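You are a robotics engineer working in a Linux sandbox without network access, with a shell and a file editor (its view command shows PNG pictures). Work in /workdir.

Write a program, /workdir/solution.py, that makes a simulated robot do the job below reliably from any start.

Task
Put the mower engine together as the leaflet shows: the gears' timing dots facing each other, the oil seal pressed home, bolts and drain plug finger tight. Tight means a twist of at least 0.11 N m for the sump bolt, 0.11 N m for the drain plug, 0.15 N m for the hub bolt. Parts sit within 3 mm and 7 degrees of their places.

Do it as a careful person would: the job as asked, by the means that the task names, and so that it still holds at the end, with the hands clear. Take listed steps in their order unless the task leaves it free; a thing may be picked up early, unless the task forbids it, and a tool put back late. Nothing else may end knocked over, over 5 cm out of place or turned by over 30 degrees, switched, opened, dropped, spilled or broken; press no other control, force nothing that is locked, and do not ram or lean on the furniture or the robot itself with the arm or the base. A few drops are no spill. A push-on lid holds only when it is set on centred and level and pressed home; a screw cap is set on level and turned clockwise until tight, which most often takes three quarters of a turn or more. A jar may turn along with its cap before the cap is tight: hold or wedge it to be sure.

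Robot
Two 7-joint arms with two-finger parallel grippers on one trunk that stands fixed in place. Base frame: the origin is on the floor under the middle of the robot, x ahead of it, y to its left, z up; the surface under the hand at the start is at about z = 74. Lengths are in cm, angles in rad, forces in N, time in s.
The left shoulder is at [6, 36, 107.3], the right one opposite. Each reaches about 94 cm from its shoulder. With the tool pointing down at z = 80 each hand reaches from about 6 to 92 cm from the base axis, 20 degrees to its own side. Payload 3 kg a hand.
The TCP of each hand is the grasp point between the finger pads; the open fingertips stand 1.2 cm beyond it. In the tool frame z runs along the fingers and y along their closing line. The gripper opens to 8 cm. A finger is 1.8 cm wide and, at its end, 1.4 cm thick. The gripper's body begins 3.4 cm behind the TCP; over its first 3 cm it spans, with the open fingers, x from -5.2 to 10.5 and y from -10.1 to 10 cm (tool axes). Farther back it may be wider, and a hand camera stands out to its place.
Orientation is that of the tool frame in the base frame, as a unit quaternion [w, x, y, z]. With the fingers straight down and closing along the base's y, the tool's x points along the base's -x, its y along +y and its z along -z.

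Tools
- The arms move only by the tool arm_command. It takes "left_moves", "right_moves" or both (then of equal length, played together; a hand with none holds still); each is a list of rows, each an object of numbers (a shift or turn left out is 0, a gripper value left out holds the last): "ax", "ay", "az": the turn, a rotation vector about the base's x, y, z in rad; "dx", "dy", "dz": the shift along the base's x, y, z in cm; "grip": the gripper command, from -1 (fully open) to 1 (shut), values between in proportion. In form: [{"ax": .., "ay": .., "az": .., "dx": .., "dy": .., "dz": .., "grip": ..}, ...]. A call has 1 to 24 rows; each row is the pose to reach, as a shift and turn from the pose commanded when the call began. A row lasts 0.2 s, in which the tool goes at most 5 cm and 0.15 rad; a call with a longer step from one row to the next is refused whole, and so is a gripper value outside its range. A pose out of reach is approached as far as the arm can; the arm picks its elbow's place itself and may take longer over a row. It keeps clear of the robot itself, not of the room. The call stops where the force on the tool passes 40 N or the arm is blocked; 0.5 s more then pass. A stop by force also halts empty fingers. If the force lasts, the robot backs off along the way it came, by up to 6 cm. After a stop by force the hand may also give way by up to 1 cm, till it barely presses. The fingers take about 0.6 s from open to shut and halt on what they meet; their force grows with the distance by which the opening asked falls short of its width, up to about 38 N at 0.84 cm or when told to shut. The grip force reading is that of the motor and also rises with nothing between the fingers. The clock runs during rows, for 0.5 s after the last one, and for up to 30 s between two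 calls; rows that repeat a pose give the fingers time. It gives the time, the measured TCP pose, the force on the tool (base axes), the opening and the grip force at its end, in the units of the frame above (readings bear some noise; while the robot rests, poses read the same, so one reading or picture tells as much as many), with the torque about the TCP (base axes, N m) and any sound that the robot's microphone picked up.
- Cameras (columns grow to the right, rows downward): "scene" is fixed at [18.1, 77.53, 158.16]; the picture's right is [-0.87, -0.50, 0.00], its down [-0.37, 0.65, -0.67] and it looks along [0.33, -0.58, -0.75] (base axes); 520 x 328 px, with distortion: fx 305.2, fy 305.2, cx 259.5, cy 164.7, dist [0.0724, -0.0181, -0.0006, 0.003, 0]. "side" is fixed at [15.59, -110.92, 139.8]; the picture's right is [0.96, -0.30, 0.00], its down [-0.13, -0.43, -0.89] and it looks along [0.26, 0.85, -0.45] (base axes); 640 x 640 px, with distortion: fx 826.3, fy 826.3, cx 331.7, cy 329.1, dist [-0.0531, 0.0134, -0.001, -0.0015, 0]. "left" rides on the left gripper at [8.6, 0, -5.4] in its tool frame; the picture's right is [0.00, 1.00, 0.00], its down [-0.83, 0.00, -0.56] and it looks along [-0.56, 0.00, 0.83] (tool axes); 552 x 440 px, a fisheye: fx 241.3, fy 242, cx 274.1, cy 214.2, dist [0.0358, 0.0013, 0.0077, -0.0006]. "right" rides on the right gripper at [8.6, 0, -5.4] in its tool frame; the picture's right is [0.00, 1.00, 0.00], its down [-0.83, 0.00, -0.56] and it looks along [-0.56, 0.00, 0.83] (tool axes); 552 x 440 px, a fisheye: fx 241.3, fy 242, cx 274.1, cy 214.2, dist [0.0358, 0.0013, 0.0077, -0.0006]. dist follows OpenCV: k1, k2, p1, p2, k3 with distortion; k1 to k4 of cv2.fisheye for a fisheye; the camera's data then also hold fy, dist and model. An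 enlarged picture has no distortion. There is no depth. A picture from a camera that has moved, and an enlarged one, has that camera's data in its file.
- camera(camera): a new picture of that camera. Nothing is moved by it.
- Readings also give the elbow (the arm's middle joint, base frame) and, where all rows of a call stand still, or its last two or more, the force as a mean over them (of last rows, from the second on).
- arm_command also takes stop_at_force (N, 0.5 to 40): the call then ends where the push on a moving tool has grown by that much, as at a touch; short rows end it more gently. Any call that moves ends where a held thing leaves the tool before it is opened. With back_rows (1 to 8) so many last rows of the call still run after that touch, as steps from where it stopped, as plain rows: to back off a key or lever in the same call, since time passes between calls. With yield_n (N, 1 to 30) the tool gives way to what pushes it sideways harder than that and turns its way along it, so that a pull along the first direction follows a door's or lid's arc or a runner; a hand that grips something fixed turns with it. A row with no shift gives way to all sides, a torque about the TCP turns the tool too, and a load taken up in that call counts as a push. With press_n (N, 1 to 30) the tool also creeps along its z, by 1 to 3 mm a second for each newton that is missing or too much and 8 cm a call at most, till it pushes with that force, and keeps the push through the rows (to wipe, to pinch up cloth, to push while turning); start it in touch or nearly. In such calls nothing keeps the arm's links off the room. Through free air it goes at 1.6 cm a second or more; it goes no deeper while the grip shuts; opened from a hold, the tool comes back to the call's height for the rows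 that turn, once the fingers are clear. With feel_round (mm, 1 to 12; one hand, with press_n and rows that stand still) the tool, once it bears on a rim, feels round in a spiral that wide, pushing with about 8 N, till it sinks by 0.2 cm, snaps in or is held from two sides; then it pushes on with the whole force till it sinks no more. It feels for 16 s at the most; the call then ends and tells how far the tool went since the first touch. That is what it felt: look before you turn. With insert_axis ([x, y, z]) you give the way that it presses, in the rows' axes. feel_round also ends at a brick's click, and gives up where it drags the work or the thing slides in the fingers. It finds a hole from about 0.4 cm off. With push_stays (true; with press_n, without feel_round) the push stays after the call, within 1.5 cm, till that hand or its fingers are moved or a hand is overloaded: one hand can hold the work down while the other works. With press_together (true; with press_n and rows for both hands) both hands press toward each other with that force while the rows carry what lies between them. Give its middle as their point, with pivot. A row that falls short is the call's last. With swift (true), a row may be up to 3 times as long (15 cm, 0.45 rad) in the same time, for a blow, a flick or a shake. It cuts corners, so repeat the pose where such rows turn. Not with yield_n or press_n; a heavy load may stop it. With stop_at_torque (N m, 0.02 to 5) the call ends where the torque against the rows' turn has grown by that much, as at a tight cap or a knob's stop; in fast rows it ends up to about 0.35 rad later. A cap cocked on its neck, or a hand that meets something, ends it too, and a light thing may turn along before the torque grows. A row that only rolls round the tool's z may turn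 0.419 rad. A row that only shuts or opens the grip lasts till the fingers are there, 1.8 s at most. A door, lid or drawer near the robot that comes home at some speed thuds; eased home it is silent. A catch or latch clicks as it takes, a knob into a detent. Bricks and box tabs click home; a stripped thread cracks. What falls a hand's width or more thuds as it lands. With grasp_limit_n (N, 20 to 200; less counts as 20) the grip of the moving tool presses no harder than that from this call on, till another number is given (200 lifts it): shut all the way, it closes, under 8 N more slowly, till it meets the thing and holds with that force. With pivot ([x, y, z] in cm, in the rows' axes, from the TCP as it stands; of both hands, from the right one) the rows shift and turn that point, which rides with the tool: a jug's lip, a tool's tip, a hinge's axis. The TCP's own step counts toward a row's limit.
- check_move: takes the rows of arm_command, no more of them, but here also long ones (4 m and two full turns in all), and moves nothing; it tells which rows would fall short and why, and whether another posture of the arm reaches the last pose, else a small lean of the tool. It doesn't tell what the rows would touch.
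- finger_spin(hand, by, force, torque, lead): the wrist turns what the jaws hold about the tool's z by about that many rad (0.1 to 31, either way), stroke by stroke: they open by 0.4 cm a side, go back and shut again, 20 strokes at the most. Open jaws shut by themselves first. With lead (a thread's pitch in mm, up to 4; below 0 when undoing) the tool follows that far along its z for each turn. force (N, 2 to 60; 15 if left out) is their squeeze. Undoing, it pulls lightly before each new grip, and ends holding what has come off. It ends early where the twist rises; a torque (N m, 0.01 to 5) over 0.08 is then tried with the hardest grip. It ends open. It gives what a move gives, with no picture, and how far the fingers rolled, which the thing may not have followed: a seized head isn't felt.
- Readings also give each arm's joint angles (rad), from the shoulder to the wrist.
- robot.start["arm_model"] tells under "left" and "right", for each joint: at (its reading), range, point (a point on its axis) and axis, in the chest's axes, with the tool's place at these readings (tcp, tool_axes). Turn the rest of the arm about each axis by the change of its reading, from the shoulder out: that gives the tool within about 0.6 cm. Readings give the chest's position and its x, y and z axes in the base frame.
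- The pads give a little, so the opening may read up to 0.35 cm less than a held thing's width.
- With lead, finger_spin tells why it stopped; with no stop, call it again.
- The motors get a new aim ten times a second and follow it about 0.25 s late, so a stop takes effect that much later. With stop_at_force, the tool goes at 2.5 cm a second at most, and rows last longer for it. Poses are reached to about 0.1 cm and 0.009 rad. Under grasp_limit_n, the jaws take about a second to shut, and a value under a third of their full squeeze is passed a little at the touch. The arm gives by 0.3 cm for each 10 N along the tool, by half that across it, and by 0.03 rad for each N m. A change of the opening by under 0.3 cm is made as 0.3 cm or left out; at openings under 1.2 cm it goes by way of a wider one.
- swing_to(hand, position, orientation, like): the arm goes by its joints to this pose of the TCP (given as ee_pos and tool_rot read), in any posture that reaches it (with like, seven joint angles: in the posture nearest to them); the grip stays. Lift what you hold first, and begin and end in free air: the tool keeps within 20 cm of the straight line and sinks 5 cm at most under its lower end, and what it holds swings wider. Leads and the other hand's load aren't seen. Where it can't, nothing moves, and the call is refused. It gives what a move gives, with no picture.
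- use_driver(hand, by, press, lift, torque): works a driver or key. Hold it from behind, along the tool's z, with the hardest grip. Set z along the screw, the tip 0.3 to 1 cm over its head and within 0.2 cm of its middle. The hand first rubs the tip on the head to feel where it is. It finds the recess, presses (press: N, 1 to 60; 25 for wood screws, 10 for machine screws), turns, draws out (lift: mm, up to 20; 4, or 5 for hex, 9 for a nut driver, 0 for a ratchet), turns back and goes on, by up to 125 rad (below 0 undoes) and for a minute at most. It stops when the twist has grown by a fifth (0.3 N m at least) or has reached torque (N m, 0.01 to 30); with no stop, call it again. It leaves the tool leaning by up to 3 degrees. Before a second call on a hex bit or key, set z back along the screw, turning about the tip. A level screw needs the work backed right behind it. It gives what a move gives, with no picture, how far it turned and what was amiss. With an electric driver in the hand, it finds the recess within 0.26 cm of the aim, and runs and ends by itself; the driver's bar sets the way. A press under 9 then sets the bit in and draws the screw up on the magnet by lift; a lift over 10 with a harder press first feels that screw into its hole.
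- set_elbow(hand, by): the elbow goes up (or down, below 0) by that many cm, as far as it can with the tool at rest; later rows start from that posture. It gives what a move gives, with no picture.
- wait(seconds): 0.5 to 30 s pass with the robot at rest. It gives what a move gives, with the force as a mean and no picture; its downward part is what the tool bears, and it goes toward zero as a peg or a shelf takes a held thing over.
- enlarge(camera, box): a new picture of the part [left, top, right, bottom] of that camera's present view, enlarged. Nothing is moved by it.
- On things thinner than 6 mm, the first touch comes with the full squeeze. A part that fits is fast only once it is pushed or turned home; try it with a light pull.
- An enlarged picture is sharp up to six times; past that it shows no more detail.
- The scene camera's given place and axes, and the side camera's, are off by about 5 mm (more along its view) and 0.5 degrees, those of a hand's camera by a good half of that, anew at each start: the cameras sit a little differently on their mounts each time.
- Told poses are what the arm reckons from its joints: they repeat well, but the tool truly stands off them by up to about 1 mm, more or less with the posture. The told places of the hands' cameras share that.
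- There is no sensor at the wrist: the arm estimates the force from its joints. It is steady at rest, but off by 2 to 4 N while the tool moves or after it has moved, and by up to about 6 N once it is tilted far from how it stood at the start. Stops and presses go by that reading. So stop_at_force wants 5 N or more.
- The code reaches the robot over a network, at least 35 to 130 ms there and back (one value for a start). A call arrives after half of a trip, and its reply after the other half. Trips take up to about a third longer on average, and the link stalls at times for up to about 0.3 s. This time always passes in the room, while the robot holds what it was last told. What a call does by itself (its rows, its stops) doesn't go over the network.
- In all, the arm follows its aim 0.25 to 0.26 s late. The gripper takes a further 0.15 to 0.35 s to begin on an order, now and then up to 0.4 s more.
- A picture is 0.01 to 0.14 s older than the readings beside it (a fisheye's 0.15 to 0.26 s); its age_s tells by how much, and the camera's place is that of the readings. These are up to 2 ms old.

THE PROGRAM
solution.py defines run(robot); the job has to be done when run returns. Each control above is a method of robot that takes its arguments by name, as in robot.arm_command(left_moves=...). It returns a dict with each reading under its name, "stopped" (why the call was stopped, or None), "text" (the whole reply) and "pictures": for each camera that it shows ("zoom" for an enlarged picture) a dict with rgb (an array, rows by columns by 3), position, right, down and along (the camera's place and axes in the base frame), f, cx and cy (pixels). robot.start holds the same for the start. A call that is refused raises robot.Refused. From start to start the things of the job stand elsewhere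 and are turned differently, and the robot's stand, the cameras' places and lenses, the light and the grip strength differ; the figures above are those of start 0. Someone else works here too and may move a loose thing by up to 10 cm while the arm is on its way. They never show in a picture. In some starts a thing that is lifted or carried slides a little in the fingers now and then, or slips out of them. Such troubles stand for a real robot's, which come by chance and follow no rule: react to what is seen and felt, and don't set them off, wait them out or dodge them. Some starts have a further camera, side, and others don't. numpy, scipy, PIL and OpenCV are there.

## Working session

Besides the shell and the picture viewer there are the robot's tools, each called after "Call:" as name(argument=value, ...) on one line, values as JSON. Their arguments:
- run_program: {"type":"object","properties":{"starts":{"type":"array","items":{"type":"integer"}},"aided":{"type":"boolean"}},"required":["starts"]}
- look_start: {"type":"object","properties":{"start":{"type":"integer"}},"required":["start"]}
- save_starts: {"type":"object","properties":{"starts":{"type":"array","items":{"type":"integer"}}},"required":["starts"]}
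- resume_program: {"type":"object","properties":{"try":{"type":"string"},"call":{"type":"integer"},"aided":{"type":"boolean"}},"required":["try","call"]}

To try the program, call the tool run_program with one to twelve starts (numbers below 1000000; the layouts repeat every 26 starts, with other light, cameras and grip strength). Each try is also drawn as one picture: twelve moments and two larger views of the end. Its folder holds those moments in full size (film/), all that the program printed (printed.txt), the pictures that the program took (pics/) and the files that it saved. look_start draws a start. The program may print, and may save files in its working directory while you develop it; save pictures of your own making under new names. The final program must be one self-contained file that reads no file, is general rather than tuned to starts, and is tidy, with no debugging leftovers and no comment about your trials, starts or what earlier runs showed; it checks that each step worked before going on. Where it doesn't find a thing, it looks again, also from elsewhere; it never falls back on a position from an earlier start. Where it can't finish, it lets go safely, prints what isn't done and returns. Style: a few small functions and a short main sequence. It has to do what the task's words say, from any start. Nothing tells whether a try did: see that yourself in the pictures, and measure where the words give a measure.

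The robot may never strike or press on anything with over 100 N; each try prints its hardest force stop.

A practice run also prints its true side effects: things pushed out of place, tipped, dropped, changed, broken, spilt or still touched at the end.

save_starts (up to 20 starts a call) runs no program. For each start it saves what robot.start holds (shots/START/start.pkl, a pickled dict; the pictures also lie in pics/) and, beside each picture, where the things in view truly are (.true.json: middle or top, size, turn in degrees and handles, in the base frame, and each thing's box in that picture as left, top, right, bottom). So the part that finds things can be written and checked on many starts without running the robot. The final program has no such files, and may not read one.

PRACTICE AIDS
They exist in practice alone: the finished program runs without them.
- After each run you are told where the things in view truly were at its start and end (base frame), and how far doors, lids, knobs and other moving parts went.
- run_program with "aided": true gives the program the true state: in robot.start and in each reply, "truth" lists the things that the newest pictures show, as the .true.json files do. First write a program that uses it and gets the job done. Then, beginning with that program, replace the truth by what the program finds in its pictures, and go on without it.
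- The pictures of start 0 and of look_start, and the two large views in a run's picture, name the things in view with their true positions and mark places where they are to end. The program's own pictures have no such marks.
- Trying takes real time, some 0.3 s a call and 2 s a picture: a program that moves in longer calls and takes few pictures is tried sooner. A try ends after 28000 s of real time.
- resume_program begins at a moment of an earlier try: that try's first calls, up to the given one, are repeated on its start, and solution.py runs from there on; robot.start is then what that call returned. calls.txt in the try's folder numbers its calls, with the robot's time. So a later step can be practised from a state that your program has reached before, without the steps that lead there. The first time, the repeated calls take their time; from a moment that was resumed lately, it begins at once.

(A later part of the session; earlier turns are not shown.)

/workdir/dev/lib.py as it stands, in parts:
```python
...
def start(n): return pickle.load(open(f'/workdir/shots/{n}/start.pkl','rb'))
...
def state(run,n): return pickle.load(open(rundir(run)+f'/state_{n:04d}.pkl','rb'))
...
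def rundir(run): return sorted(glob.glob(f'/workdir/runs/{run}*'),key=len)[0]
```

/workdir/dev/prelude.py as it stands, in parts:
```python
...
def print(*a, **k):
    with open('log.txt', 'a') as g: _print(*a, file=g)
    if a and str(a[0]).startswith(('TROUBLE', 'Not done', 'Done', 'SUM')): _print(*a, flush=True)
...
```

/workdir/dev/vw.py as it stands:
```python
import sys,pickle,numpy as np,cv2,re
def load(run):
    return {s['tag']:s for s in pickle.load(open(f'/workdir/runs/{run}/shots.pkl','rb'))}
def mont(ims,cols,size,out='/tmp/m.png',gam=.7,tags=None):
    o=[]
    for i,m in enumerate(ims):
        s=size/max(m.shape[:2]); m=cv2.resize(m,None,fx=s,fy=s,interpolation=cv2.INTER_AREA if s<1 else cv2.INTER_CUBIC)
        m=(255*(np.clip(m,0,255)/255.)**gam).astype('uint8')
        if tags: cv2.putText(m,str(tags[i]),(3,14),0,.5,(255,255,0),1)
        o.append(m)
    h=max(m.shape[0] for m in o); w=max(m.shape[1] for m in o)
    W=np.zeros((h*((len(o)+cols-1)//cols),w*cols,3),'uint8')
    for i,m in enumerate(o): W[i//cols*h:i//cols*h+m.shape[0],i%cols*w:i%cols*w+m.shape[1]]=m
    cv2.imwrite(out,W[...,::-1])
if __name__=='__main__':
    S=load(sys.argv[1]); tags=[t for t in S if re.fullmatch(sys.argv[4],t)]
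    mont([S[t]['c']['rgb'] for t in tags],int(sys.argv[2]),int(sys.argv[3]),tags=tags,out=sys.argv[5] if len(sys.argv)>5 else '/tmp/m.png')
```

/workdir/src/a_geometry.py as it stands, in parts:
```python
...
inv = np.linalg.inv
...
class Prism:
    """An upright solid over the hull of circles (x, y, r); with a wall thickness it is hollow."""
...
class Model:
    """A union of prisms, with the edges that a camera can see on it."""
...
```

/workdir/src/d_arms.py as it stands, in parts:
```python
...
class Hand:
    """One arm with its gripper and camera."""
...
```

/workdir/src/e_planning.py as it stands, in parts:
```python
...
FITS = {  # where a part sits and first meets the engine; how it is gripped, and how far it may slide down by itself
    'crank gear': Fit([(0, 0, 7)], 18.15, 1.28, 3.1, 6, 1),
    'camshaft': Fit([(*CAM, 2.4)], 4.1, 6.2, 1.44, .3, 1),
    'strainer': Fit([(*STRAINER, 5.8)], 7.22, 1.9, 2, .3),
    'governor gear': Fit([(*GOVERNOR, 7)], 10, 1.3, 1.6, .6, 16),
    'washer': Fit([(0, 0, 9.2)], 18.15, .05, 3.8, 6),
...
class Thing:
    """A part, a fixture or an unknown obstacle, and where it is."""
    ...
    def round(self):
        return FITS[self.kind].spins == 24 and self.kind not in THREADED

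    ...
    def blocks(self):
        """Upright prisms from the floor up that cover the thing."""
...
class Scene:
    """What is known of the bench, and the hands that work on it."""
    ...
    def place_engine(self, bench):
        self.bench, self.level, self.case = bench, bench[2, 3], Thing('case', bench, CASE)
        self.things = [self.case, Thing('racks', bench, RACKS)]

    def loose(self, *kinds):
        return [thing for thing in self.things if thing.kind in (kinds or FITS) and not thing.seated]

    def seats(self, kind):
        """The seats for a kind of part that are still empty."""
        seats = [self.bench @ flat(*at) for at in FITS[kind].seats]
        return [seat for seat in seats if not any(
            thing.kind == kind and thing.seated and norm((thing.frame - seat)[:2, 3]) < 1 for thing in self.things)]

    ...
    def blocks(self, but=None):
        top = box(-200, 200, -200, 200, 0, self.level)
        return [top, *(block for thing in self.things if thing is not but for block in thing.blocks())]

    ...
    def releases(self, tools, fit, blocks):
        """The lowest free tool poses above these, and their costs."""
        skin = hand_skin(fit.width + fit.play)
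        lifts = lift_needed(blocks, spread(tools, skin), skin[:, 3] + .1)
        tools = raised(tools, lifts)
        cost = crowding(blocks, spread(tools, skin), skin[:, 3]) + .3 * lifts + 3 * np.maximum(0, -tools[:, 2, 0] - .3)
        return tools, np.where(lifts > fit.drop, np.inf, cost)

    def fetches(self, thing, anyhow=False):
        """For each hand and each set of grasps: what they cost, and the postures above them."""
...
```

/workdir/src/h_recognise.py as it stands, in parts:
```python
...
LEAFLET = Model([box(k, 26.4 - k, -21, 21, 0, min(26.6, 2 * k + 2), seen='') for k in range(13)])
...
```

```bash
cd /workdir && cat src/i_steps.py; cat dev/prelude.py; cat dev/full.py; cat dev/lg; cat dev/build.py
```

```text
# ---------------------------------------------------------------------------------------- steps

Thread = collections.namedtuple('Thread', 'home pitch')
THREADS = {'sump bolt': Thread(6.99, .125), 'drain plug': Thread(10.385, .15), 'hub bolt': Thread(16.5, .15)}
SEAL_SEAT, TWIST = 12.95, .25


def approach(scene, thing, plan):
    """Bring the open hand just above its grasp, looking on the way; returns whether the plan still holds."""
    hand, before, views = plan.hand, Thing(thing.kind, thing.frame), []
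    fly(scene, hand, thing.frame @ plan.grasp, plan.fetch_joints)
    hand.grip(8)
    if not scene.just_seen:
        check_bench(scene, hand.look(ring(thing.place, 18)))
    for height, span in ((11, 1.2), (3.5, .3)):
        lower(scene, hand, raised(thing.frame @ plan.grasp, height))
        views.append(hand.look(thing.corners(span + .4)))
        if locate(scene, thing, views, span) < .4:
            raise Trouble(f'the {thing.kind} is not where it was')
        if thing.kind in DOTS and not read_dot(scene, thing, views) and height < 4:
            raise Trouble(f'the dot on the {thing.kind} does not show')
        if norm(rotation_between(before.frame, thing.frame)) > .12 or norm(thing.middle - before.middle) > .8:
            return False
    return True


def pick(scene, thing, plan):
    """Grip a thing from just above; returns the tool's pose in the thing's frame."""
    hand, soft = plan.hand, thing.kind == 'seal'
    scene.just_seen = False
    hand.grip(plan.opening)
    if hand.creep(thing.frame @ plan.grasp, stride=.5) > .25:
        raise Trouble(f'the fingers did not get down round the {thing.kind}')
    hand.grip(2.1 if soft else 0, grasp_limit_n=20 if thing.kind == 'gasket' else 200)
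    if hand.opening < .4 or plan.width and not plan.width - .45 - 2 * soft < hand.opening < plan.width + .35:
        hand.grip(plan.opening)
        raise Trouble(f'the fingers missed the {thing.kind}')
    scene.things.remove(thing)
    hand.load = thing, thing.frame, hand.tool, hand.reading('joint angles')
    return inv(thing.frame) @ hand.tool


def let_go(scene, hand, frame, opening):
    """Open the fingers and lift them clear of the thing, which should come to rest at frame."""
    thing, hand.load = hand.load[0], None
    thing.frame = frame
    scene.things.append(thing)
    hand.grip(opening)
    hand.move(raised(hand.tool, 2.5), stride=.5)


def set_down(scene, hand, frame, grasp, joints):
    tool = frame @ grasp
    ferry(scene, hand, hand.load[0], grasp, raised(tool, 2), joints)
    lower(scene, hand, raised(tool, 2), last=3)
    hand.creep(raised(tool, .08), stride=.3)
    let_go(scene, hand, frame, hand.opening + 1.5)


def make_way(scene, things, seat):
    """Shift one of the things to a handier place, or else a neighbour that is in the way of it."""
    def hinders(other, thing):
        scene.things.remove(other)
        freed = any(np.isfinite(costs).any() for _, _, costs, _ in scene.fetches(thing, True))
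        scene.things.append(other)
        return freed

    neighbours = sorted(((other, thing) for thing in things for other in scene.loose() if other is not thing),
                        key=lambda pair: norm(pair[0].middle - pair[1].middle) - pair[0].model.radius)
    for thing in itertools.chain(things, (other for other, thing in neighbours[:4] if hinders(other, thing))):
        if plan := scene.plan_shift(thing, seat if thing in things else scene.seats(thing.kind)[0]):
            if approach(scene, thing, plan):
                set_down(scene, plan.hand, plan.seat, pick(scene, thing, plan), plan.seat_joints)
            return
    raise Trouble(f'no hand gets at the {things[0].kind}')


def fetch(scene, kind):
    """Take the handiest part of a kind; returns it with its plan and grasp."""
    for _ in range(10):
        things, seats = scene.loose(kind), scene.seats(kind)
        if not things:
            raise Trouble(f'the {kind} is not in sight')
        options = [(plan, thing) for thing in things for seat in seats if (plan := scene.plan(thing, seat))]
        if options:
            plan, thing = min(options, key=lambda option: option[0].cost)
            if approach(scene, thing, plan):
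                return thing, plan, pick(scene, thing, plan)
        else:
            make_way(scene, things, seats[0])
    raise Trouble(f'the {kind} does not keep still')


def insert(scene, thing, plan, grasp):
    """Carry the held thing over its seat, line it up and lower it in."""
    hand, fit = plan.hand, FITS[thing.kind]
    depth = max(0, scene.level + fit.mouth - plan.seat[2, 3])
    goal = plan.seat @ grasp
    ferry(scene, hand, thing, grasp, raised(goal, depth + .8), plan.seat_joints)
    for nudge in .12 * np.array([0 * X, 0 * X, X, -X, Y, -Y]):
        lower(scene, hand, raised(goal, depth + .8), last=2)
        grasp = regard(scene, hand, thing, grasp)
        mouth = (*plan.seat[:2, 3], scene.level + min(fit.mouth, 11))
        seat = turned(plan.seat, rotation_between(plan.seat, thing.frame)[2] * (fit.spins in (6, 24)) * Z, plan.seat[:3, 3])
        goal = shifted(seat, sight_case(scene, hand, mouth, [thing])[0] + nudge) @ grasp
        hand.move(raised(goal, depth + .4), stride=.5)
        left = hand.creep(goal, 10, .25)
        if thing.kind == 'dowel' and left < depth - .25:
            hand.press(30)
            hand.press(2, 5)
            return
        if left < max(.15, min(.5, depth - .5)):
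            return
    raise Trouble(f'the {thing.kind} does not go in')


def gauge(scene, hand, thing, most=1.5):
    """Look how high a thing sits on the engine, up to most above its frame, and note it; returns the change."""
    offset, views = sight_case(scene, hand, thing.middle + thing.model.height / 4 * Z)
    views = [view.reddened() if thing.kind == 'gasket' else view for view in views[int(thing.model.radius < 3):]]
    screens, expected = scene.screens(thing), shifted(thing.frame, offset)
    shifts = grid(*[(-.08, 0, .08)] * 2, np.arange(-.8 if thing.kind in THREADED else -.2, most, .1))
    frame = likeliest(thing.model, views, thing.rolls(expected), shifts, .1, screens, .01)
    frame, share = refine(thing.model, views, frame, (.05, .05, .2, 0, 0, .1 * (not thing.round)), .15, screens)
    if share < .35:
        raise Trouble(f'the {thing.kind} is not seen in its place')
    change = frame[2, 3] - expected[2, 3]
    thing.frame = shifted(pose(thing.place, frame[:3, :3]), change * Z)
    return change


def push(scene, thing, opening):
    """Press on a thing from above with the fingertips, harder and harder till it snaps in."""
    hand, tool, joints = scene.plan_upright(thing.place + (thing.model.height + 1.2) * Z, opening + .3)
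    fly(scene, hand, tool, joints)
    lower(scene, hand, raised(tool, 3.5), opening + 2)
    tool, snaps = shifted(tool, sight_case(scene, hand, thing.place)[0]), hand.snaps
    hand.grip(opening)
    hand.creep(raised(tool, -1.6), 10, .25)
    for extra in (0, .3, .6):
        if hand.snaps == snaps:
            hand.send(np.zeros((10, 6)), press_n=30)
            hand.send(np.outer([.25, .5, .75, 1, 1, 1], [0, 0, -extra, 0, 0, 0]))
    hand.send(np.zeros((5, 6)), press_n=2)
    hand.move(raised(hand.tool, 5), stride=.7)
    hand.grip(6)
    return hand, hand.snaps > snaps


def install(scene, kind):
    """Put one part of a kind in its place, and see that it sits there."""
    fit = FITS[kind]
    thing, plan, grasp = fetch(scene, kind)
    insert(scene, thing, plan, grasp)
    hand, seat = plan.hand, min(scene.seats(kind), key=lambda seat: norm((seat - plan.seat)[:3, 3]))
    seat = raised(seat, scene.level + SEAL_SEAT - seat[2, 3]) if kind == 'seal' else seat
    drop = plan.seat[2, 3] - seat[2, 3]
    let_go(scene, hand, seat, fit.width + fit.play)
    above = gauge(scene, hand, thing, drop + 1.5)
    if kind == 'dowel' and above > .15:
        above += gauge(scene, push(scene, thing, 0)[0], thing)
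    if above > (.6 if kind == 'seal' or kind in THREADED else .25):
        raise Trouble(f'the {kind} sits {above:.1f} cm too high')
    if kind in DOTS:
        views = [hand.look(thing.corners(.5))]
        if not read_dot(scene, thing, views) or abs(rotation_between(seat, thing.frame)[2]) > .09:
            raise Trouble(f'the dot on the {kind} does not face the other gear')
    thing.frame, thing.seated = thing.frame if kind in THREADED else seat, True


def press_seal(scene, seal):
    if not push(scene, seal, 2.65)[1]:
        raise Trouble('the seal does not snap in')


def tighten(scene, bolt):
    """Run a bolt in by its head, stroke by stroke, till it is down and withstands the twist."""
    fit, thread = FITS[bolt.kind], THREADS[bolt.kind]
    home = scene.level + thread.home
    hand, tool, joints, sweep = scene.plan_turning(bolt.place + fit.tips * Z, fit.width + 1.1)
    fly(scene, hand, tool, joints)
    lower(scene, hand, raised(tool, 2.5), fit.width + 1.2)
    tool = shifted(tool, sight_case(scene, hand, bolt.place + 3 * Z)[0])
    hand.creep(tool, stride=.5)
    grasp, sink, stops = inv(pose(bolt.place)) @ tool, thread.pitch * sweep / (2 * math.pi), 0
    for stroke in range(1, int((bolt.place[2] - home + .4) * 1.6 / sink)):
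        stopped = hand.stroke(pose(bolt.place) @ grasp, fit.width + 1, sweep, TWIST)
        stops = stops + 1 if stopped else 0
        bolt.frame = raised(bolt.frame, max(home - bolt.place[2], -sink * (not stopped)))
        if stops == 3 or stroke % 8 == 0:
            hand.grip(fit.width + 1.2)
            hand.move(raised(hand.tool, 2), stride=.7)
            gauge(scene, hand, bolt, .8)
            if stops == 3 and bolt.place[2] < home + .2:
                return
            stops, bolt.frame = 0, raised(bolt.frame, max(0, home - bolt.place[2]))
            hand.creep(raised(hand.tool, (pose(bolt.place) @ grasp)[2, 3] - hand.tool[2, 3]), stride=.5)
    raise Trouble(f'the {bolt.kind} does not get tight')


def withdraw(scene):
    """Put back whatever is held, and lift the hands clear."""
    for hand in scene.hands:
        if hand.load:
            thing, frame, tool, joints = hand.load
            if hand.opening > .4:
                set_down(scene, hand, frame, inv(frame) @ tool, joints)
            else:
                let_go(scene, hand, frame, hand.opening)
        elif hand.reading('grasp_force') > 8:
            hand.grip(hand.opening + 1.2)
        rise(scene, hand)


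def persist(step, scene, *arguments):
    """Do a step; after trouble, look over the bench afresh and try again."""
    for scene.setbacks in range(7):
        try:
            if scene.setbacks:
                withdraw(scene)
            if scene.setbacks and scene.bare is not None:
                take_stock(scene)
            return step(scene, *arguments)
        except Trouble as trouble:
            print(f'Trouble: {trouble}.')
            reason = trouble
    raise reason


# ===================================================================================== DEV ONLY
import pickle, time, os, sys, traceback
_print = print
def print(*a, **k):
    with open('log.txt', 'a') as g: _print(*a, file=g)
    if a and str(a[0]).startswith(('TROUBLE', 'Not done', 'Done', 'SUM')): _print(*a, flush=True)
np.set_printoptions(precision=3, suppress=True, linewidth=200)
def _show(T): return f'{T[:3,3]-_S["origin"]} yaw {np.degrees(heading(T[:3,0])):.1f} axis {T[:3,2]}'
_S = dict(origin=np.zeros(3), n=0, k=0, fits=[], verbose=True)
class Logged:
    def __init__(s, robot, start=None):
        s._r, s.Refused, s.start = robot, robot.Refused, start or robot.start
    def __getattr__(s, name):
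        f = getattr(s._r, name)
        def call(**kw):
            try: r = f(**kw)
            except s.Refused as e:
                print('   REFUSED', name, {k: v for k, v in kw.items() if not k.endswith('moves')}, e); raise
            _S['n'] += 1; _S['last'] = r if 't' in r else _S.get('last', {})
            if name in ('enlarge', 'camera'):
                if r.get('truth'):
                    with open('truth.pkl', 'ab') as g: pickle.dump((_S['n'], r['truth']), g)
                for p in r['pictures'].values(): p['call'] = _S['n']
                return r
            h = kw.get('hand') or ('left' if 'left_moves' in kw else 'right')
            notes = [l for l in r['text'].split('\n') if not l.startswith(('left_', 'right_', 't:', 'chest', 'stops so')) and 'joints allow' not in l]
            if name == 'check_move': print('   check', notes); return r
            if _S['verbose'] or notes:
                R = Rotation.from_quat(np.roll(r[h + '_tool_rot'], -1)).as_matrix()
                rows = kw.get(h + '_moves'); opt = {k: v for k, v in kw.items() if not k.endswith('moves') and k not in ('hand', 'position', 'orientation', 'like')}
                ask = '' if not rows else f'{len(rows)}x' + str([round(rows[-1].get(k, 0), 2) for k in ('dx', 'dy', 'dz', 'ax', 'ay', 'az')]) + (f' g{4-4*rows[-1]["grip"]:.1f}' if 'grip' in rows[-1] else '')
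                jd = f' dq {np.abs(np.array(kw["like"])-r[h+"_joint angles"]).max():.2f} q {r[h+"_joint angles"]}' if 'like' in kw else ''
                print(f'   {_S["n"]} t{r["t"]:.0f} {name[:5]} {h[0]} {ask} {opt or ""} -> {np.round(np.array(r[h+"_ee_pos"])-_S["origin"],2).tolist()} side {np.degrees(heading(R[:,0])):.0f} tilt {np.degrees(np.arccos(min(1,-R[2,2]))):.1f} F{r[h+"_wrist_force"]} M{r[h+"_ft_torque"]} o{r[h+"_opening"]} g{r[h+"_grasp_force"]}{jd}', *[n[:260] for n in notes])
            return r
        return call
def _name(model):
    return next((k for k, m in MODELS.items() if m is model), 'case' if model is CASE else 'other')
def _overlay(view, model, T, screens):
    im = np.ascontiguousarray((255 * (view.rgb / 255.) ** .7).astype('u1'))
    P, n, _ = view.model_edges(model, T, screens)
    if len(P):
        px = view.pixels(P); sc = view.scale(T[:3, 3]); off, ok = view.match(px, n, max(2, .05 * sc))
        for u, o, f in zip(px, off, ok):
            cv2.circle(im, (int(u[0] * 16), int(u[1] * 16)), 14, (0, 255, 0) if f and abs(o) < max(1, .025 * sc) else (255, 0, 255), -1, cv2.LINE_AA, 4)
    return im
_refine = refine
def refine(model, views, frame, slack, reach=.3, screens=(), *a, **k):
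    T, share = _refine(model, views, frame, slack, reach, screens, *a, **k)
    if _S.get('quiet'): return T, share
    _S['k'] += 1; tag = f'fit_{_S["n"]:04d}_{_S["k"]:03d}_{_name(model).replace(" ", "")}'
    print(f'  {tag} share {share:.2f} at {_show(T)} moved {T[:3,3]-frame[:3,3]} turned {np.degrees(rotation_between(frame,T))}')
    cv2.imwrite(tag + '.jpg', _overlay(views[-1], model, T, screens)[..., ::-1], [1, 85])
    return T, share
_look = Hand.look
def _logged_look(s, *a, **k):
    v = _look(s, *a, **k)
    with open('views.pkl', 'ab') as f: pickle.dump(dict(call=_S['n'], hand=s.name, tool=s.tool, opening=s.opening, mount=s.mount.copy(), lens={k: x for k, x in v.lens.items() if k != 'rgb'}), f)
    return v
Hand.look = _logged_look
def truth(robot, *names):
    r = robot.camera(camera='scene')
    seen = {(t['name'], tuple(t['centre'])): t for t in (r.get('truth') or [])}
    print('  TRUTH', [(t['name'], np.round(np.array(t['centre']) - _S['origin'], 2).tolist(), t['yaw'] + 90, t['tilt']) for t in seen.values() if any(n in t['name'] for n in names)])
def checkpoint(scene, **extra):
    things = [(t.kind, t.frame, t.seated, None if t.kind != 'obstacle' else [(p.circles, p.low, p.high) for p in t.model.prisms]) for t in scene.things]
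    pickle.dump(dict(n=_S['n'], bench=scene.bench, bare=scene.bare, things=things, mounts=[h.mount for h in scene.hands], extra=extra), open(f'state_{_S["n"]:04d}.pkl', 'wb'))
    print('CHECKPOINT', _S['n'], extra)
def load_scene(st, hands):
    for h, m in zip(hands, st['mounts']): h.mount = m
    scene = Scene(hands); scene.place_engine(st['bench']); scene.bare = st.get('bare')
    for kind, frame, seated, prisms in st['things'][2:]:
        t = Thing(kind, frame, LEAFLET if kind == 'leaflet' else prisms and Model([Prism(*p, seen='') for p in prisms])); t.seated = seated; scene.things.append(t)
    return scene
def restore(robot, path):
    st = pickle.load(open(path, 'rb')); _S['n'] = st['n']; _S['origin'] = st['bench'][:3, 3]
    robot = Logged(robot, pickle.load(open(os.path.dirname(path) + '/start.pkl', 'rb')))
    readings = dict(robot.start); hands = [Hand(robot, n, readings) for n in ('left', 'right')]
    scene = load_scene(st, hands)
    hands[0].call('wait', seconds=.5)
    for h in hands: h.aim = h.tool
    return robot, scene
def _arg(a): return f'{a.kind}@{np.round(a.middle - _S["origin"], 1).tolist()}' if isinstance(a, Thing) else a if isinstance(a, str) else f'{a.hand.name} cost {a.cost:.1f} w{a.width}' if isinstance(a, Plan) else f'{a:.2f}' if isinstance(a, float) else ''
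def _trace(name, after=None):
    f = globals()[name]
    def g(scene, *a):
        print('>>', name, _S['n'], f't{_S.get("last", {}).get("t", 0):.0f}', *map(_arg, a)); r = f(scene, *a)
        if after: after(scene, r, *a)
        return r
    globals()[name] = g
def _done(scene, r, *a):
    truth(scene.hands[0].robot, '' if not a else (a[0] if isinstance(a[0], str) else a[0].kind).split()[0]) if _S.get('aided') else 0
    checkpoint(scene, after=list(map(_arg, a)))
def _stock(scene, r, *a):
    print('STOCK', [_arg(t) + 'L' * t.lying for t in scene.things[2:] if not t.seated and t.kind != 'obstacle'], sum(t.kind == 'obstacle' for t in scene.things)); checkpoint(scene, after='stock')
_trace('install', _done); _trace('tighten', _done); _trace('press_seal', _done); _trace('take_stock', _stock)
_trace('gauge', lambda scene, r, hand, thing, *a: print(f'GAUGE {thing.kind} {r:.2f} z {thing.place[2]-scene.level:.2f}'))
_trace('approach', lambda scene, r, *a: r or print('REPLAN'))
for _n in ('pick', 'insert', 'make_way', 'set_down', 'push', 'withdraw'): _trace(_n)
_place = Scene.place_engine
def _p(s, b): _S['origin'] = b[:3, 3]; print('BENCH', b[:3, 3], np.degrees(heading(b[:3, 0]))); _place(s, b)
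Scene.place_engine = _p
def _quietly(f):
    def g(*a, **k):
        q = _S.get('quiet'); _S['quiet'] = True
        try: return f(*a, **k)
        finally: _S['quiet'] = q
    return g
Survey.find = _quietly(Survey.find); calibrate = _quietly(calibrate); find_case = _quietly(find_case)
_confirm = Survey.confirm
def _c(s, thing):
    _S['quiet'] = False; r = _confirm(s, thing); _S['quiet'] = True; print('CONFIRM', _arg(thing), r, [round(e[0], 2) for e in s.log if e[1] is thing]); return r
Survey.confirm = _c
_run = run
def begin(robot):
    pickle.dump({k: v for k, v in robot.start.items()} | {'pictures': {k: v for k, v in robot.start['pictures'].items() if k in ('left', 'right')}}, open('start.pkl', 'wb'))
    _S['aided'] = bool(robot.start.get('truth'))
    return Logged(robot)
def run(robot):
    try: _run(begin(robot))
    except Exception: print('TROUBLE crash', _tb())
    print('SUM', f't{_S["last"]["t"]:.0f}', _S['n'], 'calls', [l.strip()[9:] for l in open('log.txt') if l.startswith('Trouble')])
def _tb():
    t, e, tb = sys.exc_info()
    return f'{t.__name__}: {e} @ ' + ' < '.join(f'{f.name}:{f.lineno}' for f in traceback.extract_tb(tb)[::-1] if f.name != 'g')[:300]

#!/bin/bash
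# lg RUN FROM TO [regex] [width]: compact log between call numbers
awk -v a=$2 -v b=$3 '/^ +[0-9]+ t/{n=$1} /^>>/{n=$3} n>=a && n<=b' /workdir/runs/$1/log.txt | sed -E 's/ M\[[^]]*\]//; s/ q \[[^]]*\]//; s/; the commanded pose.*//; s/\(the readings are from.*//; s/, -?0\.0, -?0\.0, -?0\.0\]/]/; s/the force on the tool changed by as much as was asked/TOUCH/; s/stop_at_force/saf/; s/np.float64//g; s/ turned \[0. 0. 0.\]//; s/ axis \[0. 0. 1.\]//; s/ +/ /g; s/, /,/g' | grep -E "${4:-.}" | cut -c1-${5:-180}
"""build.py [experiment.py ...]: solution.py = src (+ prelude + experiment files)"""
import sys,glob
s=''.join(open(f).read() for f in sorted(glob.glob('/workdir/src/[a-z]_*.py')))
if len(sys.argv)>1: s+=open('/workdir/dev/prelude.py').read()+''.join('\n'+open('/workdir/dev/'+f).read() for f in sys.argv[1:])
compile(s,'solution.py','exec'); open('/workdir/solution.py','w').write(s); print(len(s.split('\n')),'lines')
```

```bash
cd /workdir && ls runs | tail -12; dev/lg 038_start12 340 420 . 170 | head -90
```

```text
035_start6
035_start7
035_start8
036_start2
036_start4
036_start9
037_start4
037_start9
038_start0
038_start12
038_start5
038_start9
 340 t546 arm_c r 2x[0.0,0.0,0.0] g1.8 -> [-2.08,-6.47,9.69] side -106 tilt 15.0 F[0.6,0.0,0.6] o1.85 g0.0
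 341 t548 arm_c r 7x[-0.12,-0.03,2.42,-0.01,0.01,-0.0] -> [-2.24,-6.44,12.07] side -106 tilt 14.5 F[0.8,-0.2,-0.9] o1.85 g0.1
>> gauge 341 t548 dowel@[-1.9,-6.3,8.0] 1.50
 fit_0343_083_case share 0.83 at [ 0.038 -0.038 0.039] yaw 0.2 moved [-0.042 -0.038 0.039]
 fit_0343_084_dowel share 0.88 at [-1.884 -6.269 6.856] yaw 0.2 moved [-0.02 0.003 0.017]
GAUGE dowel 0.02 z 6.82
 TRUTH [('dowel pin',[-1.94,-6.28,7.98],262.0,2),('dowel pin',[-0.94,11.12,7.98],253.0,0)]
CHECKPOINT 344 {'after': ['dowel']}
>> install 344 t548 gasket
>> make_way 344 t548 
>> approach 344 t548 drain plug@[-6.2,-37.4,4.6] right cost 4.2 w1.7
 345 t553 arm_c r 10x[0.0,0.0,21.93] -> [-2.23,-6.5,34.05] side -106 tilt 14.6 F[1.4,-1.4,0.3] o1.85 g0.0
 346 t557 swing r -> [-6.24,-37.38,33.98] side -10 tilt 14.8 F[0.5,0.5,-0.8] o1.85 g0.1 dq 0.02
 347 t559 arm_c r 2x[0.0,0.0,0.0] g8.0 -> [-6.24,-37.34,33.95] side -10 tilt 14.9 F[0.6,0.2,-0.9] o7.97 g0.1
 349 t561 arm_c r 7x[0.0,-0.04,-16.65] -> [-6.2,-37.4,17.34] side -10 tilt 14.8 F[0.1,0.8,-0.5] o7.97 g0.0
 fit_0350_085_drainplug share 0.86 at [ -6.178 -37.269 3.501] yaw 0.1 moved [-0.011 -0.026 -0.017] turned [ 0. 0. -0.186]
REPLAN
>> make_way 350 t561 
>> approach 350 t561 drain plug@[-6.2,-37.3,4.6] right cost 4.2 w1.7
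 351 t566 arm_c r 8x[0.0,0.0,16.66] -> [-6.25,-37.37,33.98] side -10 tilt 14.8 F[0.5,-0.5,-0.4] o7.97 g0.0
 352 t567 swing r -> [-6.2,-37.33,33.99] side 0 tilt 14.8 F[0.6,0.2,-0.9] o7.97 g0.0 dq 0.01
 353 t568 arm_c r 2x[0.0,0.0,0.0] g8.0 -> [-6.21,-37.32,33.99] side 0 tilt 14.8 F[0.6,0.2,-0.8] o7.97 g0.1
 355 t570 arm_c r 7x[-0.01,0.01,-16.66] -> [-6.27,-37.31,17.31] side 0 tilt 14.9 F[-1.1,0.0,0.0] o7.97 g0.1
 fit_0356_086_drainplug share 0.89 at [ -6.166 -37.258 3.476] yaw -0.2 moved [ 0.012 0.011 -0.025] turned [ 0. 0. -0.294]
 357 t572 arm_c r 4x[0.01,-0.0,-6.34,0.0,-0.0,-0.01] -> [-6.22,-37.29,11.02] side 0 tilt 14.9 F[2.0,0.1,0.2] o7.97 g0.1
 358 t573 arm_c r 4x[0.0,0.0,-1.18] {'saf': 10.0} -> [-6.22,-37.27,9.79] side 0 tilt 14.9 F[1.0,0.8,-0.2] o7.97 g0.0
 fit_0359_087_drainplug share 0.74 at [ -6.106 -37.263 3.593] yaw -0.8 moved [ 0.09 -0.005 0.117] turned [0. 0. 3.199]
>> pick 359 t573 drain plug@[-6.1,-37.3,4.7] right cost 4.2 w1.7
 360 t575 arm_c r 2x[0.0,0.0,0.0] g2.6 -> [-6.22,-37.26,9.8] side 0 tilt 14.9 F[0.9,0.7,-0.2] o2.62 g0.0
 361 t577 arm_c r 9x[0.06,0.02,-3.39,0.0,0.0,-0.01] {'saf': 10.0} -> [-6.14,-37.26,6.38] side -0 tilt 15.1 F[0.4,0.5,-1.3] o2.62 g0.1
 362 t579 arm_c r 2x[0.0,0.0,0.0] g0.0 {'grasp_limit_n': 200} -> [-6.14,-37.26,6.43] side -1 tilt 14.9 F[0.2,-2.0,1.6] o1.81 g44.4
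>> set_down 362 t579 
 363 t580 arm_c r 5x[0.0,0.0,2.98] -> [-6.16,-37.27,9.38] side -1 tilt 14.9 F[2.0,-0.2,-0.7] o1.81 g44.0
 364 t582 swing r -> [0.27,-36.47,9.37] side -26 tilt 10.4 F[0.6,0.4,-1.0] o1.81 g44.2 dq 0.03
 365 t583 swing r -> [6.17,-35.47,9.29] side -50 tilt 6.3 F[0.8,-0.1,-0.6] o1.81 g43.9 dq 0.01
 366 t584 swing r -> [11.58,-34.48,9.43] side -75 tilt 3.8 F[-0.1,-0.3,-1.1] o1.81 g44.1 dq 0.02
 367 t586 swing r -> [16.35,-33.57,9.39] side -100 tilt 6.2 F[-0.1,0.0,-0.8] o1.57 g44.4 dq 0.01
 368 t587 swing r -> [20.52,-32.74,9.38] side -125 tilt 10.4 F[0.0,0.2,0.0] o1.57 g43.8 dq 0.01
 369 t588 swing r -> [24.08,-31.9,9.45] side -150 tilt 15.1 F[-0.6,0.1,-0.7] o1.57 g44.4 dq 0.01
 370 t591 arm_c r 7x[0.0,0.0,-4.58] {'saf': 10.0} -> [24.07,-31.97,4.84] side -150 tilt 15.0 F[0.8,-0.2,0.0] o1.57 g44.1
 371 t593 arm_c r 9x[0.0,0.0,-1.92] {'saf': 10.0} -> [24.06,-31.98,2.92] side -150 tilt 15.0 F[-0.8,-0.8,0.1] o1.57 g43.7
 372 t595 arm_c r 2x[0.0,0.0,0.0] g3.1 -> [24.06,-31.98,2.92] side -150 tilt 15.0 F[-0.9,-0.5,0.1] o3.07 g0.1
 373 t597 arm_c r 8x[-0.01,-0.02,2.5] -> [24.06,-31.99,5.4] side -150 tilt 15.0 F[0.6,-0.4,-1.5] o3.07 g0.0
>> make_way 373 t597 
>> approach 373 t597 drain plug@[24.1,-31.9,1.1] right cost 3.6 w1.7
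 374 t602 arm_c r 11x[0.0,0.0,28.6] -> [24.03,-31.96,33.93] side -150 tilt 14.9 F[0.0,-0.8,-0.4] o3.07 g0.1
 375 t603 swing r -> [24.04,-31.94,33.96] side -150 tilt 15.0 F[-0.1,-0.8,0.0] o3.07 g0.1 dq 0.01
 376 t604 arm_c r 2x[0.0,0.0,0.0] g8.0 -> [24.04,-31.93,33.95] side -150 tilt 15.0 F[-0.1,-0.8,0.1] o7.96 g0.0
 378 t607 arm_c r 8x[0.02,0.01,-20.16] -> [24.09,-31.88,13.8] side -150 tilt 15.0 F[-0.3,0.6,-0.2] o7.96 g0.0
 fit_0379_088_drainplug share 0.50 at [ 23.921 -32.035 -0.017] yaw -172.7 moved [ 0.054 0.005 -0.017] turned [ 0. 0. -1.69]
REPLAN
>> make_way 379 t607 
>> approach 379 t607 drain plug@[23.9,-32.0,1.1] right cost 3.6 w1.7
 380 t612 arm_c r 9x[0.0,0.0,20.17] -> [24.09,-31.88,34.0] side -150 tilt 14.9 F[0.3,-0.2,-0.9] o7.96 g0.0
 381 t613 swing r -> [23.88,-32.1,33.98] side -173 tilt 15.0 F[-0.5,0.4,0.5] o7.96 g0.1 dq 0.05
 382 t614 arm_c r 2x[0.0,0.0,0.0] g8.0 -> [23.92,-32.08,33.93] side -173 tilt 15.0 F[-1.1,-0.2,0.5] o7.96 g0.1
 384 t616 arm_c r 8x[-0.01,0.0,-20.17] -> [23.91,-32.07,13.77] side -173 tilt 15.0 F[0.4,1.2,0.5] o7.96 g0.2
 fit_0385_089_drainplug share 0.53 at [ 23.872 -31.897 -0.026] yaw -165.8 moved [ 0.071 0.018 -0.009] turned [ 0. 0. -0.131]
 386 t618 arm_c r 3x[-0.05,0.14,-2.79,0.0,0.0,0.12] -> [23.85,-31.94,11.01] side -166 tilt 15.1 F[0.4,-0.3,-0.4] o7.96 g0.1
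 387 t620 arm_c r 7x[0.0,0.0,-4.68] {'saf': 10.0} -> [23.84,-31.94,6.34] side -166 tilt 15.2 F[0.0,0.5,0.5] o7.96 g0.0
 fit_0388_090_drainplug share 0.54 at [ 23.885 -31.941 -0.07 ] yaw -177.6 moved [ 0.013 -0.015 -0.044] turned [ 0. 0. -1.047]
>> pick 388 t620 drain plug@[23.9,-31.9,1.0] right cost 3.6 w1.7
 389 t623 arm_c r 2x[0.0,0.0,0.0] g2.6 -> [23.85,-31.94,6.35] side -166 tilt 15.2 F[0.1,0.6,0.6] o2.55 g0.0
 390 t625 arm_c r 10x[0.01,-0.05,-3.55,0.0,-0.0,-0.21] {'saf': 10.0} -> [23.95,-31.97,2.78] side -177 tilt 15.0 F[-0.3,0.0,-0.2] o2.55 g0.0
 391 t626 arm_c r 2x[0.0,0.0,0.0] g0.0 {'grasp_limit_n': 200} -> [23.95,-31.97,2.77] side -178 tilt 15.1 F[0.1,-0.1,-0.5] o1.75 g44.0
>> set_down 391 t626 
 392 t629 arm_c r 8x[0.0,0.0,5.85] -> [23.89,-31.98,8.61] side -178 tilt 15.1 F[-0.7,0.3,-1.5] o1.75 g44.1
 393 t630 swing r -> [24.19,-31.91,8.66] side -173 tilt 15.0 F[0.1,-0.5,-0.6] o1.75 g44.5 dq 0.01
 394 t632 arm_c r 6x[0.0,0.0,-3.8] {'saf': 10.0} -> [24.13,-31.94,4.79] side -173 tilt 15.0 F[0.4,-0.2,0.3] o1.75 g44.0
 395 t635 arm_c r 9x[0.0,0.0,-1.92] {'saf': 10.0} -> [24.17,-31.92,2.92] side -173 tilt 15.0 F[-0.5,0.1,-0.1] o1.77 g43.9
 396 t636 arm_c r 2x[0.0,0.0,0.0] g3.3 -> [24.17,-31.92,2.92] side -173 tilt 15.0 F[-0.6,0.2,0.0] o3.27 g0.0
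 397 t638 arm_c r 8x[-0.0,0.02,2.5] -> [24.19,-31.9,5.42] side -173 tilt 15.0 F[-0.7,-0.3,-0.5] o3.27 g0.0
>> make_way 397 t638 
>> approach 397 t638 drain plug@[24.1,-31.9,1.1] right cost 3.6 w1.7
 398 t644 arm_c r 11x[0.0,0.0,28.6] -> [24.17,-31.93,34.03] side -173 tilt 15.0 F[0.3,-0.3,-0.5] o3.27 g0.1
 399 t644 swing r -> [24.1,-31.9,34.03] side -173 tilt 15.0 F[0.5,-0.6,-0.5] o3.27 g0.1 dq 0.00
 400 t646 arm_c r 2x[0.0,0.0,0.0] g8.0 -> [24.1,-31.9,34.05] side -173 tilt 15.0 F[0.5,-0.5,-0.4] o8.0 g0.0
 402 t648 arm_c r 8x[0.0,0.01,-20.17] -> [24.12,-31.92,13.83] side -173 tilt 15.0 F[0.0,-0.1,-0.9] o8.0 g0.1
 fit_0403_091_drainplug share 0.51 at [ 24.138 -31.9 0.002] yaw -173.4 moved [0.031 0.019 0.002] turned [0. 0. 4.345]
 404 t650 arm_c r 3x[0.04,0.01,-2.86,0.0,-0.0,-0.01] -> [24.18,-31.99,10.92] side -173 tilt 15.0 F[0.0,0.4,-0.1] o8.0 g0.1
 405 t653 arm_c r 7x[0.0,0.0,-4.66] {'saf': 10.0} -> [24.14,-31.96,6.35] side -173 tilt 15.0 F[-0.3,0.3,0.9] o8.0 g0.1
 fit_0406_092_drainplug share 0.54 at [ 24.163 -31.853 -0.057] yaw -179.6 moved [ 0.055 0.017 -0.059] turned [ 0. 0. -2.432]
REPLAN
>> make_way 406 t653 
>> approach 406 t653 drain plug@[24.2,-31.9,1.0] right cost 3.6 w1.7
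 407 t658 arm_c r 11x[0.0,0.0,27.65] -> [24.07,-31.98,33.92] side -173 tilt 15.0 F[0.0,-0.7,-0.5] o8.0 g0.1
 408 t663 swing r -> [24.21,-31.94,33.97] side 0 tilt 14.9 F[1.6,0.1,-0.7] o8.0 g0.1 dq 0.07
 409 t664 arm_c r 2x[0.0,0.0,0.0] g8.0 -> [24.2,-31.92,33.97] side 0 tilt 14.9 F[1.5,0.0,-0.7] o8.0 g0.0
 411 t666 arm_c r 8x[-0.02,-0.0,-20.22] -> [24.15,-31.86,13.73] side 0 tilt 14.9 F[-0.2,-0.8,-0.6] o8.0 g0.1
 fit_0412_093_drainplug share 0.76 at [ 24.261 -31.865 -0.084] yaw -173.2 moved [-0.021 -0.011 -0.027] turned [0. 0. 0.372]
```

```bash
cd /workdir && cat dev/lib.py; cat dev/r; ls runs/038_start12/*.pkl
```

```text
"""dev: load all src modules into one namespace + drawing helpers"""
import sys,glob,pickle,re,time
sys.path.insert(0,'/workdir/dev')
for f in sorted(glob.glob('/workdir/src/[a-y]_*.py')):
    exec(compile(open(f).read(),f,'exec'),globals())
from vw import load,mont
np.set_printoptions(precision=3,suppress=True,linewidth=170)
def qpose(s): q=s['q']; return pose(s['p'],Rotation.from_quat([q[1],q[2],q[3],q[0]]).as_matrix())
def overlay(view,items,screens=(),crop=None,size=None):
    im=view.rgb.copy()
    allp=[]
    k=1 if crop is None else 2
    im=cv2.resize(im,None,fx=k,fy=k,interpolation=cv2.INTER_CUBIC)
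    for model,T in items:
        P,n,_=view.model_edges(model,T,screens)
        if not len(P): continue
        px=view.pixels(P); off,ok=view.match(px,n,max(2,.05*view.scale(T[:3,3]))); allp.append(px)
        for u,o,f in zip(px,off,ok):
            u=(u+.5)*k-.5
            cv2.circle(im,(int(u[0]*16),int(u[1]*16)),12,(0,255,0) if f and abs(o)<max(1,.025*view.scale(T[:3,3])) else (255,0,255),-1,cv2.LINE_AA,4)
    if crop is not None and allp:
        p=np.concatenate(allp)*k; c=(p.min(0)+p.max(0))/2; h=(p.max(0)-p.min(0)).max()/2*crop+10
        im=cv2.getRectSubPix(im,(int(2*h),int(2*h)),tuple(map(float,c)))
    return im
def show(T): return f'{T[:3,3]} yaw {np.degrees(heading(T[:3,0])):.2f} axis {T[:3,2]}'
import json
def truths(n):
    T={}
    for f in glob.glob(f'/workdir/shots/{n}/pics/*.true.json'):
        d=json.load(open(f))
        for t in (d if isinstance(d,list) else d['things']): T[(t['name'],tuple(t['centre']))]=t
    return list(T.values())
def true_bench(n):
    g=[t for t in truths(n) if 'gasket' in t['name']][0]['centre']; return flat(g[0]-8.1,g[1]+26.6,74)
def start(n): return pickle.load(open(f'/workdir/shots/{n}/start.pkl','rb'))
import os
def run_views(run, mounts=None):
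    """call number -> View of each look of a run"""
    d=rundir(run); logs=[]
    with open(d+'/views.pkl','rb') as f:
        while True:
            try: logs.append(pickle.load(f))
            except EOFError: break
    pics=[(p,json.load(open(p[:-4]+'.json'))) for p in sorted(glob.glob(d+'/pics/*.png'),key=lambda p:int(p.split('/')[-1].split('_')[0])) if re.search('zoom|left|right',p.split('/')[-1])]
    out={}
    for l in logs[::-1]:
        while pics:
            p,j=pics.pop()
            if np.allclose(j['position'],l['lens']['position'],atol=.02) and abs(j['f']-l['lens']['f'])<.5: break
        else: raise KeyError(l['call'])
        v=View({**l['lens'],'rgb':np.ascontiguousarray(cv2.imread(p)[...,::-1])},l['mount'],[(Model(HAND_BODY+fingers(l['opening'])),l['tool'])])
        v.tool,v.hand,v.call=l['tool'],l['hand'],l['call']; out[l['call']]=v
    return dict(sorted(out.items()))
def state(run,n): return pickle.load(open(rundir(run)+f'/state_{n:04d}.pkl','rb'))
def survey_run(n): return sorted(glob.glob(f'/workdir/runs/03[4-9]_start{n}'))[-1].split('/')[-1]
def rundir(run): return sorted(glob.glob(f'/workdir/runs/{run}*'),key=len)[0]
#!/bin/sh
PYTHONPATH=$PYTHONPATH:/workdir/dev exec python3 "$@"
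runs/038_start12/start.pkl
runs/038_start12/state_0074.pkl
runs/038_start12/state_0103.pkl
runs/038_start12/state_0132.pkl
runs/038_start12/state_0160.pkl
runs/038_start12/state_0191.pkl
runs/038_start12/state_0219.pkl
runs/038_start12/state_0248.pkl
runs/038_start12/state_0288.pkl
runs/038_start12/state_0344.pkl
runs/038_start12/state_0516.pkl
runs/038_start12/state_0714.pkl
runs/038_start12/state_0854.pkl
runs/038_start12/state_1055.pkl
runs/038_start12/state_1254.pkl
runs/038_start12/state_1455.pkl
runs/038_start12/truth.pkl
runs/038_start12/views.pkl
```

```bash
cd /workdir && cat >> dev/lib.py <<'EOF'
class _FakeRobot:
    Refused=RuntimeError
    def __init__(s,start): s.start=start
def offline(run,n):
    """Scene of a checkpoint, with hands that cannot move"""
    st=state(run,n); start=pickle.load(open(rundir(run)+'/start.pkl','rb')); r=_FakeRobot(start); readings=dict(start)
    hands=[Hand(r,k,readings) for k in ('left','right')]
    for h,m in zip(hands,st['mounts']): h.mount=m
    scene=Scene(hands); scene.place_engine(st['bench']); scene.bare=st.get('bare')
    for kind,frame,seated,prisms in st['things'][2:]:
        t=Thing(kind,frame,LEAFLET if kind=='leaflet' else prisms and Model([Prism(*p,seen='') for p in prisms])); t.seated=seated; scene.things.append(t)
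    return scene
def rel(scene,T): return inv(scene.bench)@T
EOF
cat > /tmp/g.py <<'EOF'
from lib import *
for run,n in (('038_start12',344),):
    sc=offline(run,n)
    print([(t.kind,np.round(rel(sc,t.frame)[:3,3],1).tolist()) for t in sc.things if t.kind!='obstacle'])
    g=sc.loose('gasket')[0]; seat=sc.seats('gasket')[0]
    for hand,gr,c,j in sc.fetches(g):
        print(hand.name,c)
        tools,cost=sc.releases(seat@gr.tools,FITS['gasket'],sc.blocks(g)); print('  lifts',tools[:,2,3]-(seat@gr.tools)[:,2,3],cost)
EOF
dev/r /tmp/g.py; grep -n "gasket" runs/0[12]*/printed.txt | head -5; ls dev
```

```text
[('case', [-0.0, 0.0, 0.0]), ('racks', [-0.0, 0.0, 0.0]), ('leaflet', [27.0, 1.5, 0.0]), ('gasket', [9.6, -29.0, 1.2]), ('cover', [-8.9, 20.0, 0.0]), ('hub', [28.8, 30.7, 0.0]), ('pulley', [22.3, 40.0, -0.0]), ('seal', [-16.8, 7.1, 0.1]), ('drain plug', [-6.3, -37.3, 3.5]), ('sump bolt', [-18.6, -42.1, 0.4]), ('sump bolt', [-12.3, -12.5, 0.4]), ('sump bolt', [13.2, -13.2, 0.4]), ('sump bolt', [-2.0, -16.5, 0.4]), ('hub bolt', [22.7, 7.0, 0.4]), ('crank gear', [-0.0, 0.0, 7.0]), ('camshaft', [-0.0, 5.4, 2.4]), ('strainer', [-5.4, -2.4, 5.8]), ('governor gear', [-5.0, 4.0, 7.0]), ('washer', [-0.0, 0.0, 9.2]), ('spool', [-5.0, 4.0, 9.0]), ('dowel', [-0.9, 11.0, 6.8]), ('dowel', [-1.9, -6.3, 6.8])]
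left [inf inf inf inf inf inf]
  lifts [6.65 6.65 6.65 6.65 6.65 6.65] [inf inf inf inf inf inf]
right [1.806 1.729 1.823 1.732 1.659 1.586]
  lifts [6.65 6.65 6.65 6.65 6.65 6.65] [inf inf inf inf inf inf]
left [inf inf inf inf inf inf]
  lifts [6.681 6.449 6.914 6.216 7.117 6.03 ] [inf inf inf inf inf inf]
right [  inf   inf   inf   inf 2.105 2.175]
  lifts [6.681 6.449 6.914 6.216 7.117 6.03 ] [inf inf inf inf inf inf]
left [inf inf inf inf inf inf]
  lifts [6.466 6.699 6.233 6.932 6.03  7.117] [inf inf inf inf inf inf]
right [  inf   inf   inf   inf 2.486 2.103]
  lifts [6.466 6.699 6.233 6.932 6.03  7.117] [inf inf inf inf inf inf]
left [inf inf inf inf inf inf]
  lifts [6.574 6.124 7.024 5.766 7.866 0.77 ] [  inf   inf   inf   inf   inf 2.256]
right [  inf   inf   inf   inf 2.685 2.77 ]
  lifts [6.574 6.124 7.024 5.766 7.866 0.77 ] [  inf   inf   inf   inf   inf 2.256]
left [inf inf inf inf inf inf]
  lifts [6.158 6.608 5.766 7.058 0.77  7.866] [  inf   inf   inf   inf 2.859   inf]
right [  inf   inf   inf   inf 3.845 2.786]
  lifts [6.158 6.608 5.766 7.058 0.77  7.866] [  inf   inf   inf   inf 2.859   inf]
left [inf inf inf inf inf inf]
  lifts [6.258 5.798 7.265 0.827 8.348 0.598] [  inf   inf   inf 4.794   inf 3.153]
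right [  inf   inf   inf   inf 3.458 3.485]
  lifts [6.258 5.798 7.265 0.827 8.348 0.598] [  inf   inf   inf 4.794   inf 3.153]
left [inf inf inf inf inf inf]
  lifts [5.798 6.302 0.827 7.309 0.598 8.348] [  inf   inf 5.76    inf 4.128   inf]
right [inf inf inf inf inf inf]
  lifts [5.798 6.302 0.827 7.309 0.598 8.348] [  inf   inf 5.76    inf 4.128   inf]
left [inf inf inf inf inf inf]
  lifts [5.995 1.522 7.083 1.544 8.612 0.862] [  inf   inf   inf   inf   inf 3.664]
right [inf inf inf inf inf inf]
  lifts [5.995 1.522 7.083 1.544 8.612 0.862] [  inf   inf   inf   inf   inf 3.664]
left [inf inf inf inf inf inf]
  lifts [1.522 5.995 1.544 7.135 0.837 8.664] [  inf   inf   inf   inf 4.259   inf]
right [inf inf inf inf inf inf]
  lifts [1.522 5.995 1.544 7.135 0.837 8.664] [  inf   inf   inf   inf 4.259   inf]
runs/010_start0/printed.txt:53:TRUTH [('sump gasket', [61.1, -23.8, 75.3], -90.0, 0)]
runs/010_start0/printed.txt:57:TRUTH [('sump gasket', [61.1, -23.8, 75.3], -90.0, 0)]
runs/010_start0/printed.txt:59:TRUTH [('sump gasket', [61.1, -23.8, 75.3], -90.0, 0)]
runs/010_start0/printed.txt:62:TRUTH [('sump gasket', [61.1, -23.8, 75.3], -90.0, 0)]
runs/010_start0/printed.txt:77:TRUTH [('crank gear', [53.0, 2.8, 82.1], -92.0, 0), ('camshaft', [53.0, 8.2, 80.4], -88.0, 0), ('governor gear', [48.0, 6.8, 82.1], 107.0, 0), ('governor spool', [64.6, 13.3, 74.7], 79.0, 0), ('oil strainer', [47.6, -0.7, 82.7], 149.0, 0), ('thrust washer', [53.0, 2.8, 83.3], -97.0, 0), ('dowel pin', [75.2, -19.3, 75.2], -74.0, 0), ('dowel pin', [52.6, -8.2, 74.5], -34.0, 90), ('sump gasket', [61.1, -23.8, 75.3], -90.0, 0), ('sump cover', [46.5, 32.2, 76.6], -103.0, 0), ('drive pulley', [73.2, 25.0, 74.9], 44.0, 0), ('drive hub', [56.5, 26.8, 75.6], -144.0, 0), ('oil seal', [70.3, -2.4, 74.4], -92.0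, 0), ('sump bolt', [35.9, -24.2, 74.6], -108.0, 83), ('sump bolt', [35.1, -35.5, 74.6], -31.0, 83), ('sump bolt', [40.7, -7.6, 74.7], 27.0, 83)]
ba.py
base.py
build.py
fits.py
full.py
guess0.py
k1.py
lg
lib.py
log.sh
mont.py
near.py
p1.py
p2.py
p3.py
prelude.py
q1.py
q2.py
q3.py
q4.py
q5.py
q6.py
r
shape.py
svy.py
t1.py
t2.py
t3.py
t4.py
t5.py
t6.py
v1.py
v10.py
v2.py
v3.py
v4.py
v5.py
v6.py
v7.py
v8.py
v9.py
vw.py
x1.py
x2.py
x3.py
x4.py
x5.py
x6.py
x7.py
x8.py
y1.py
y2.py
```

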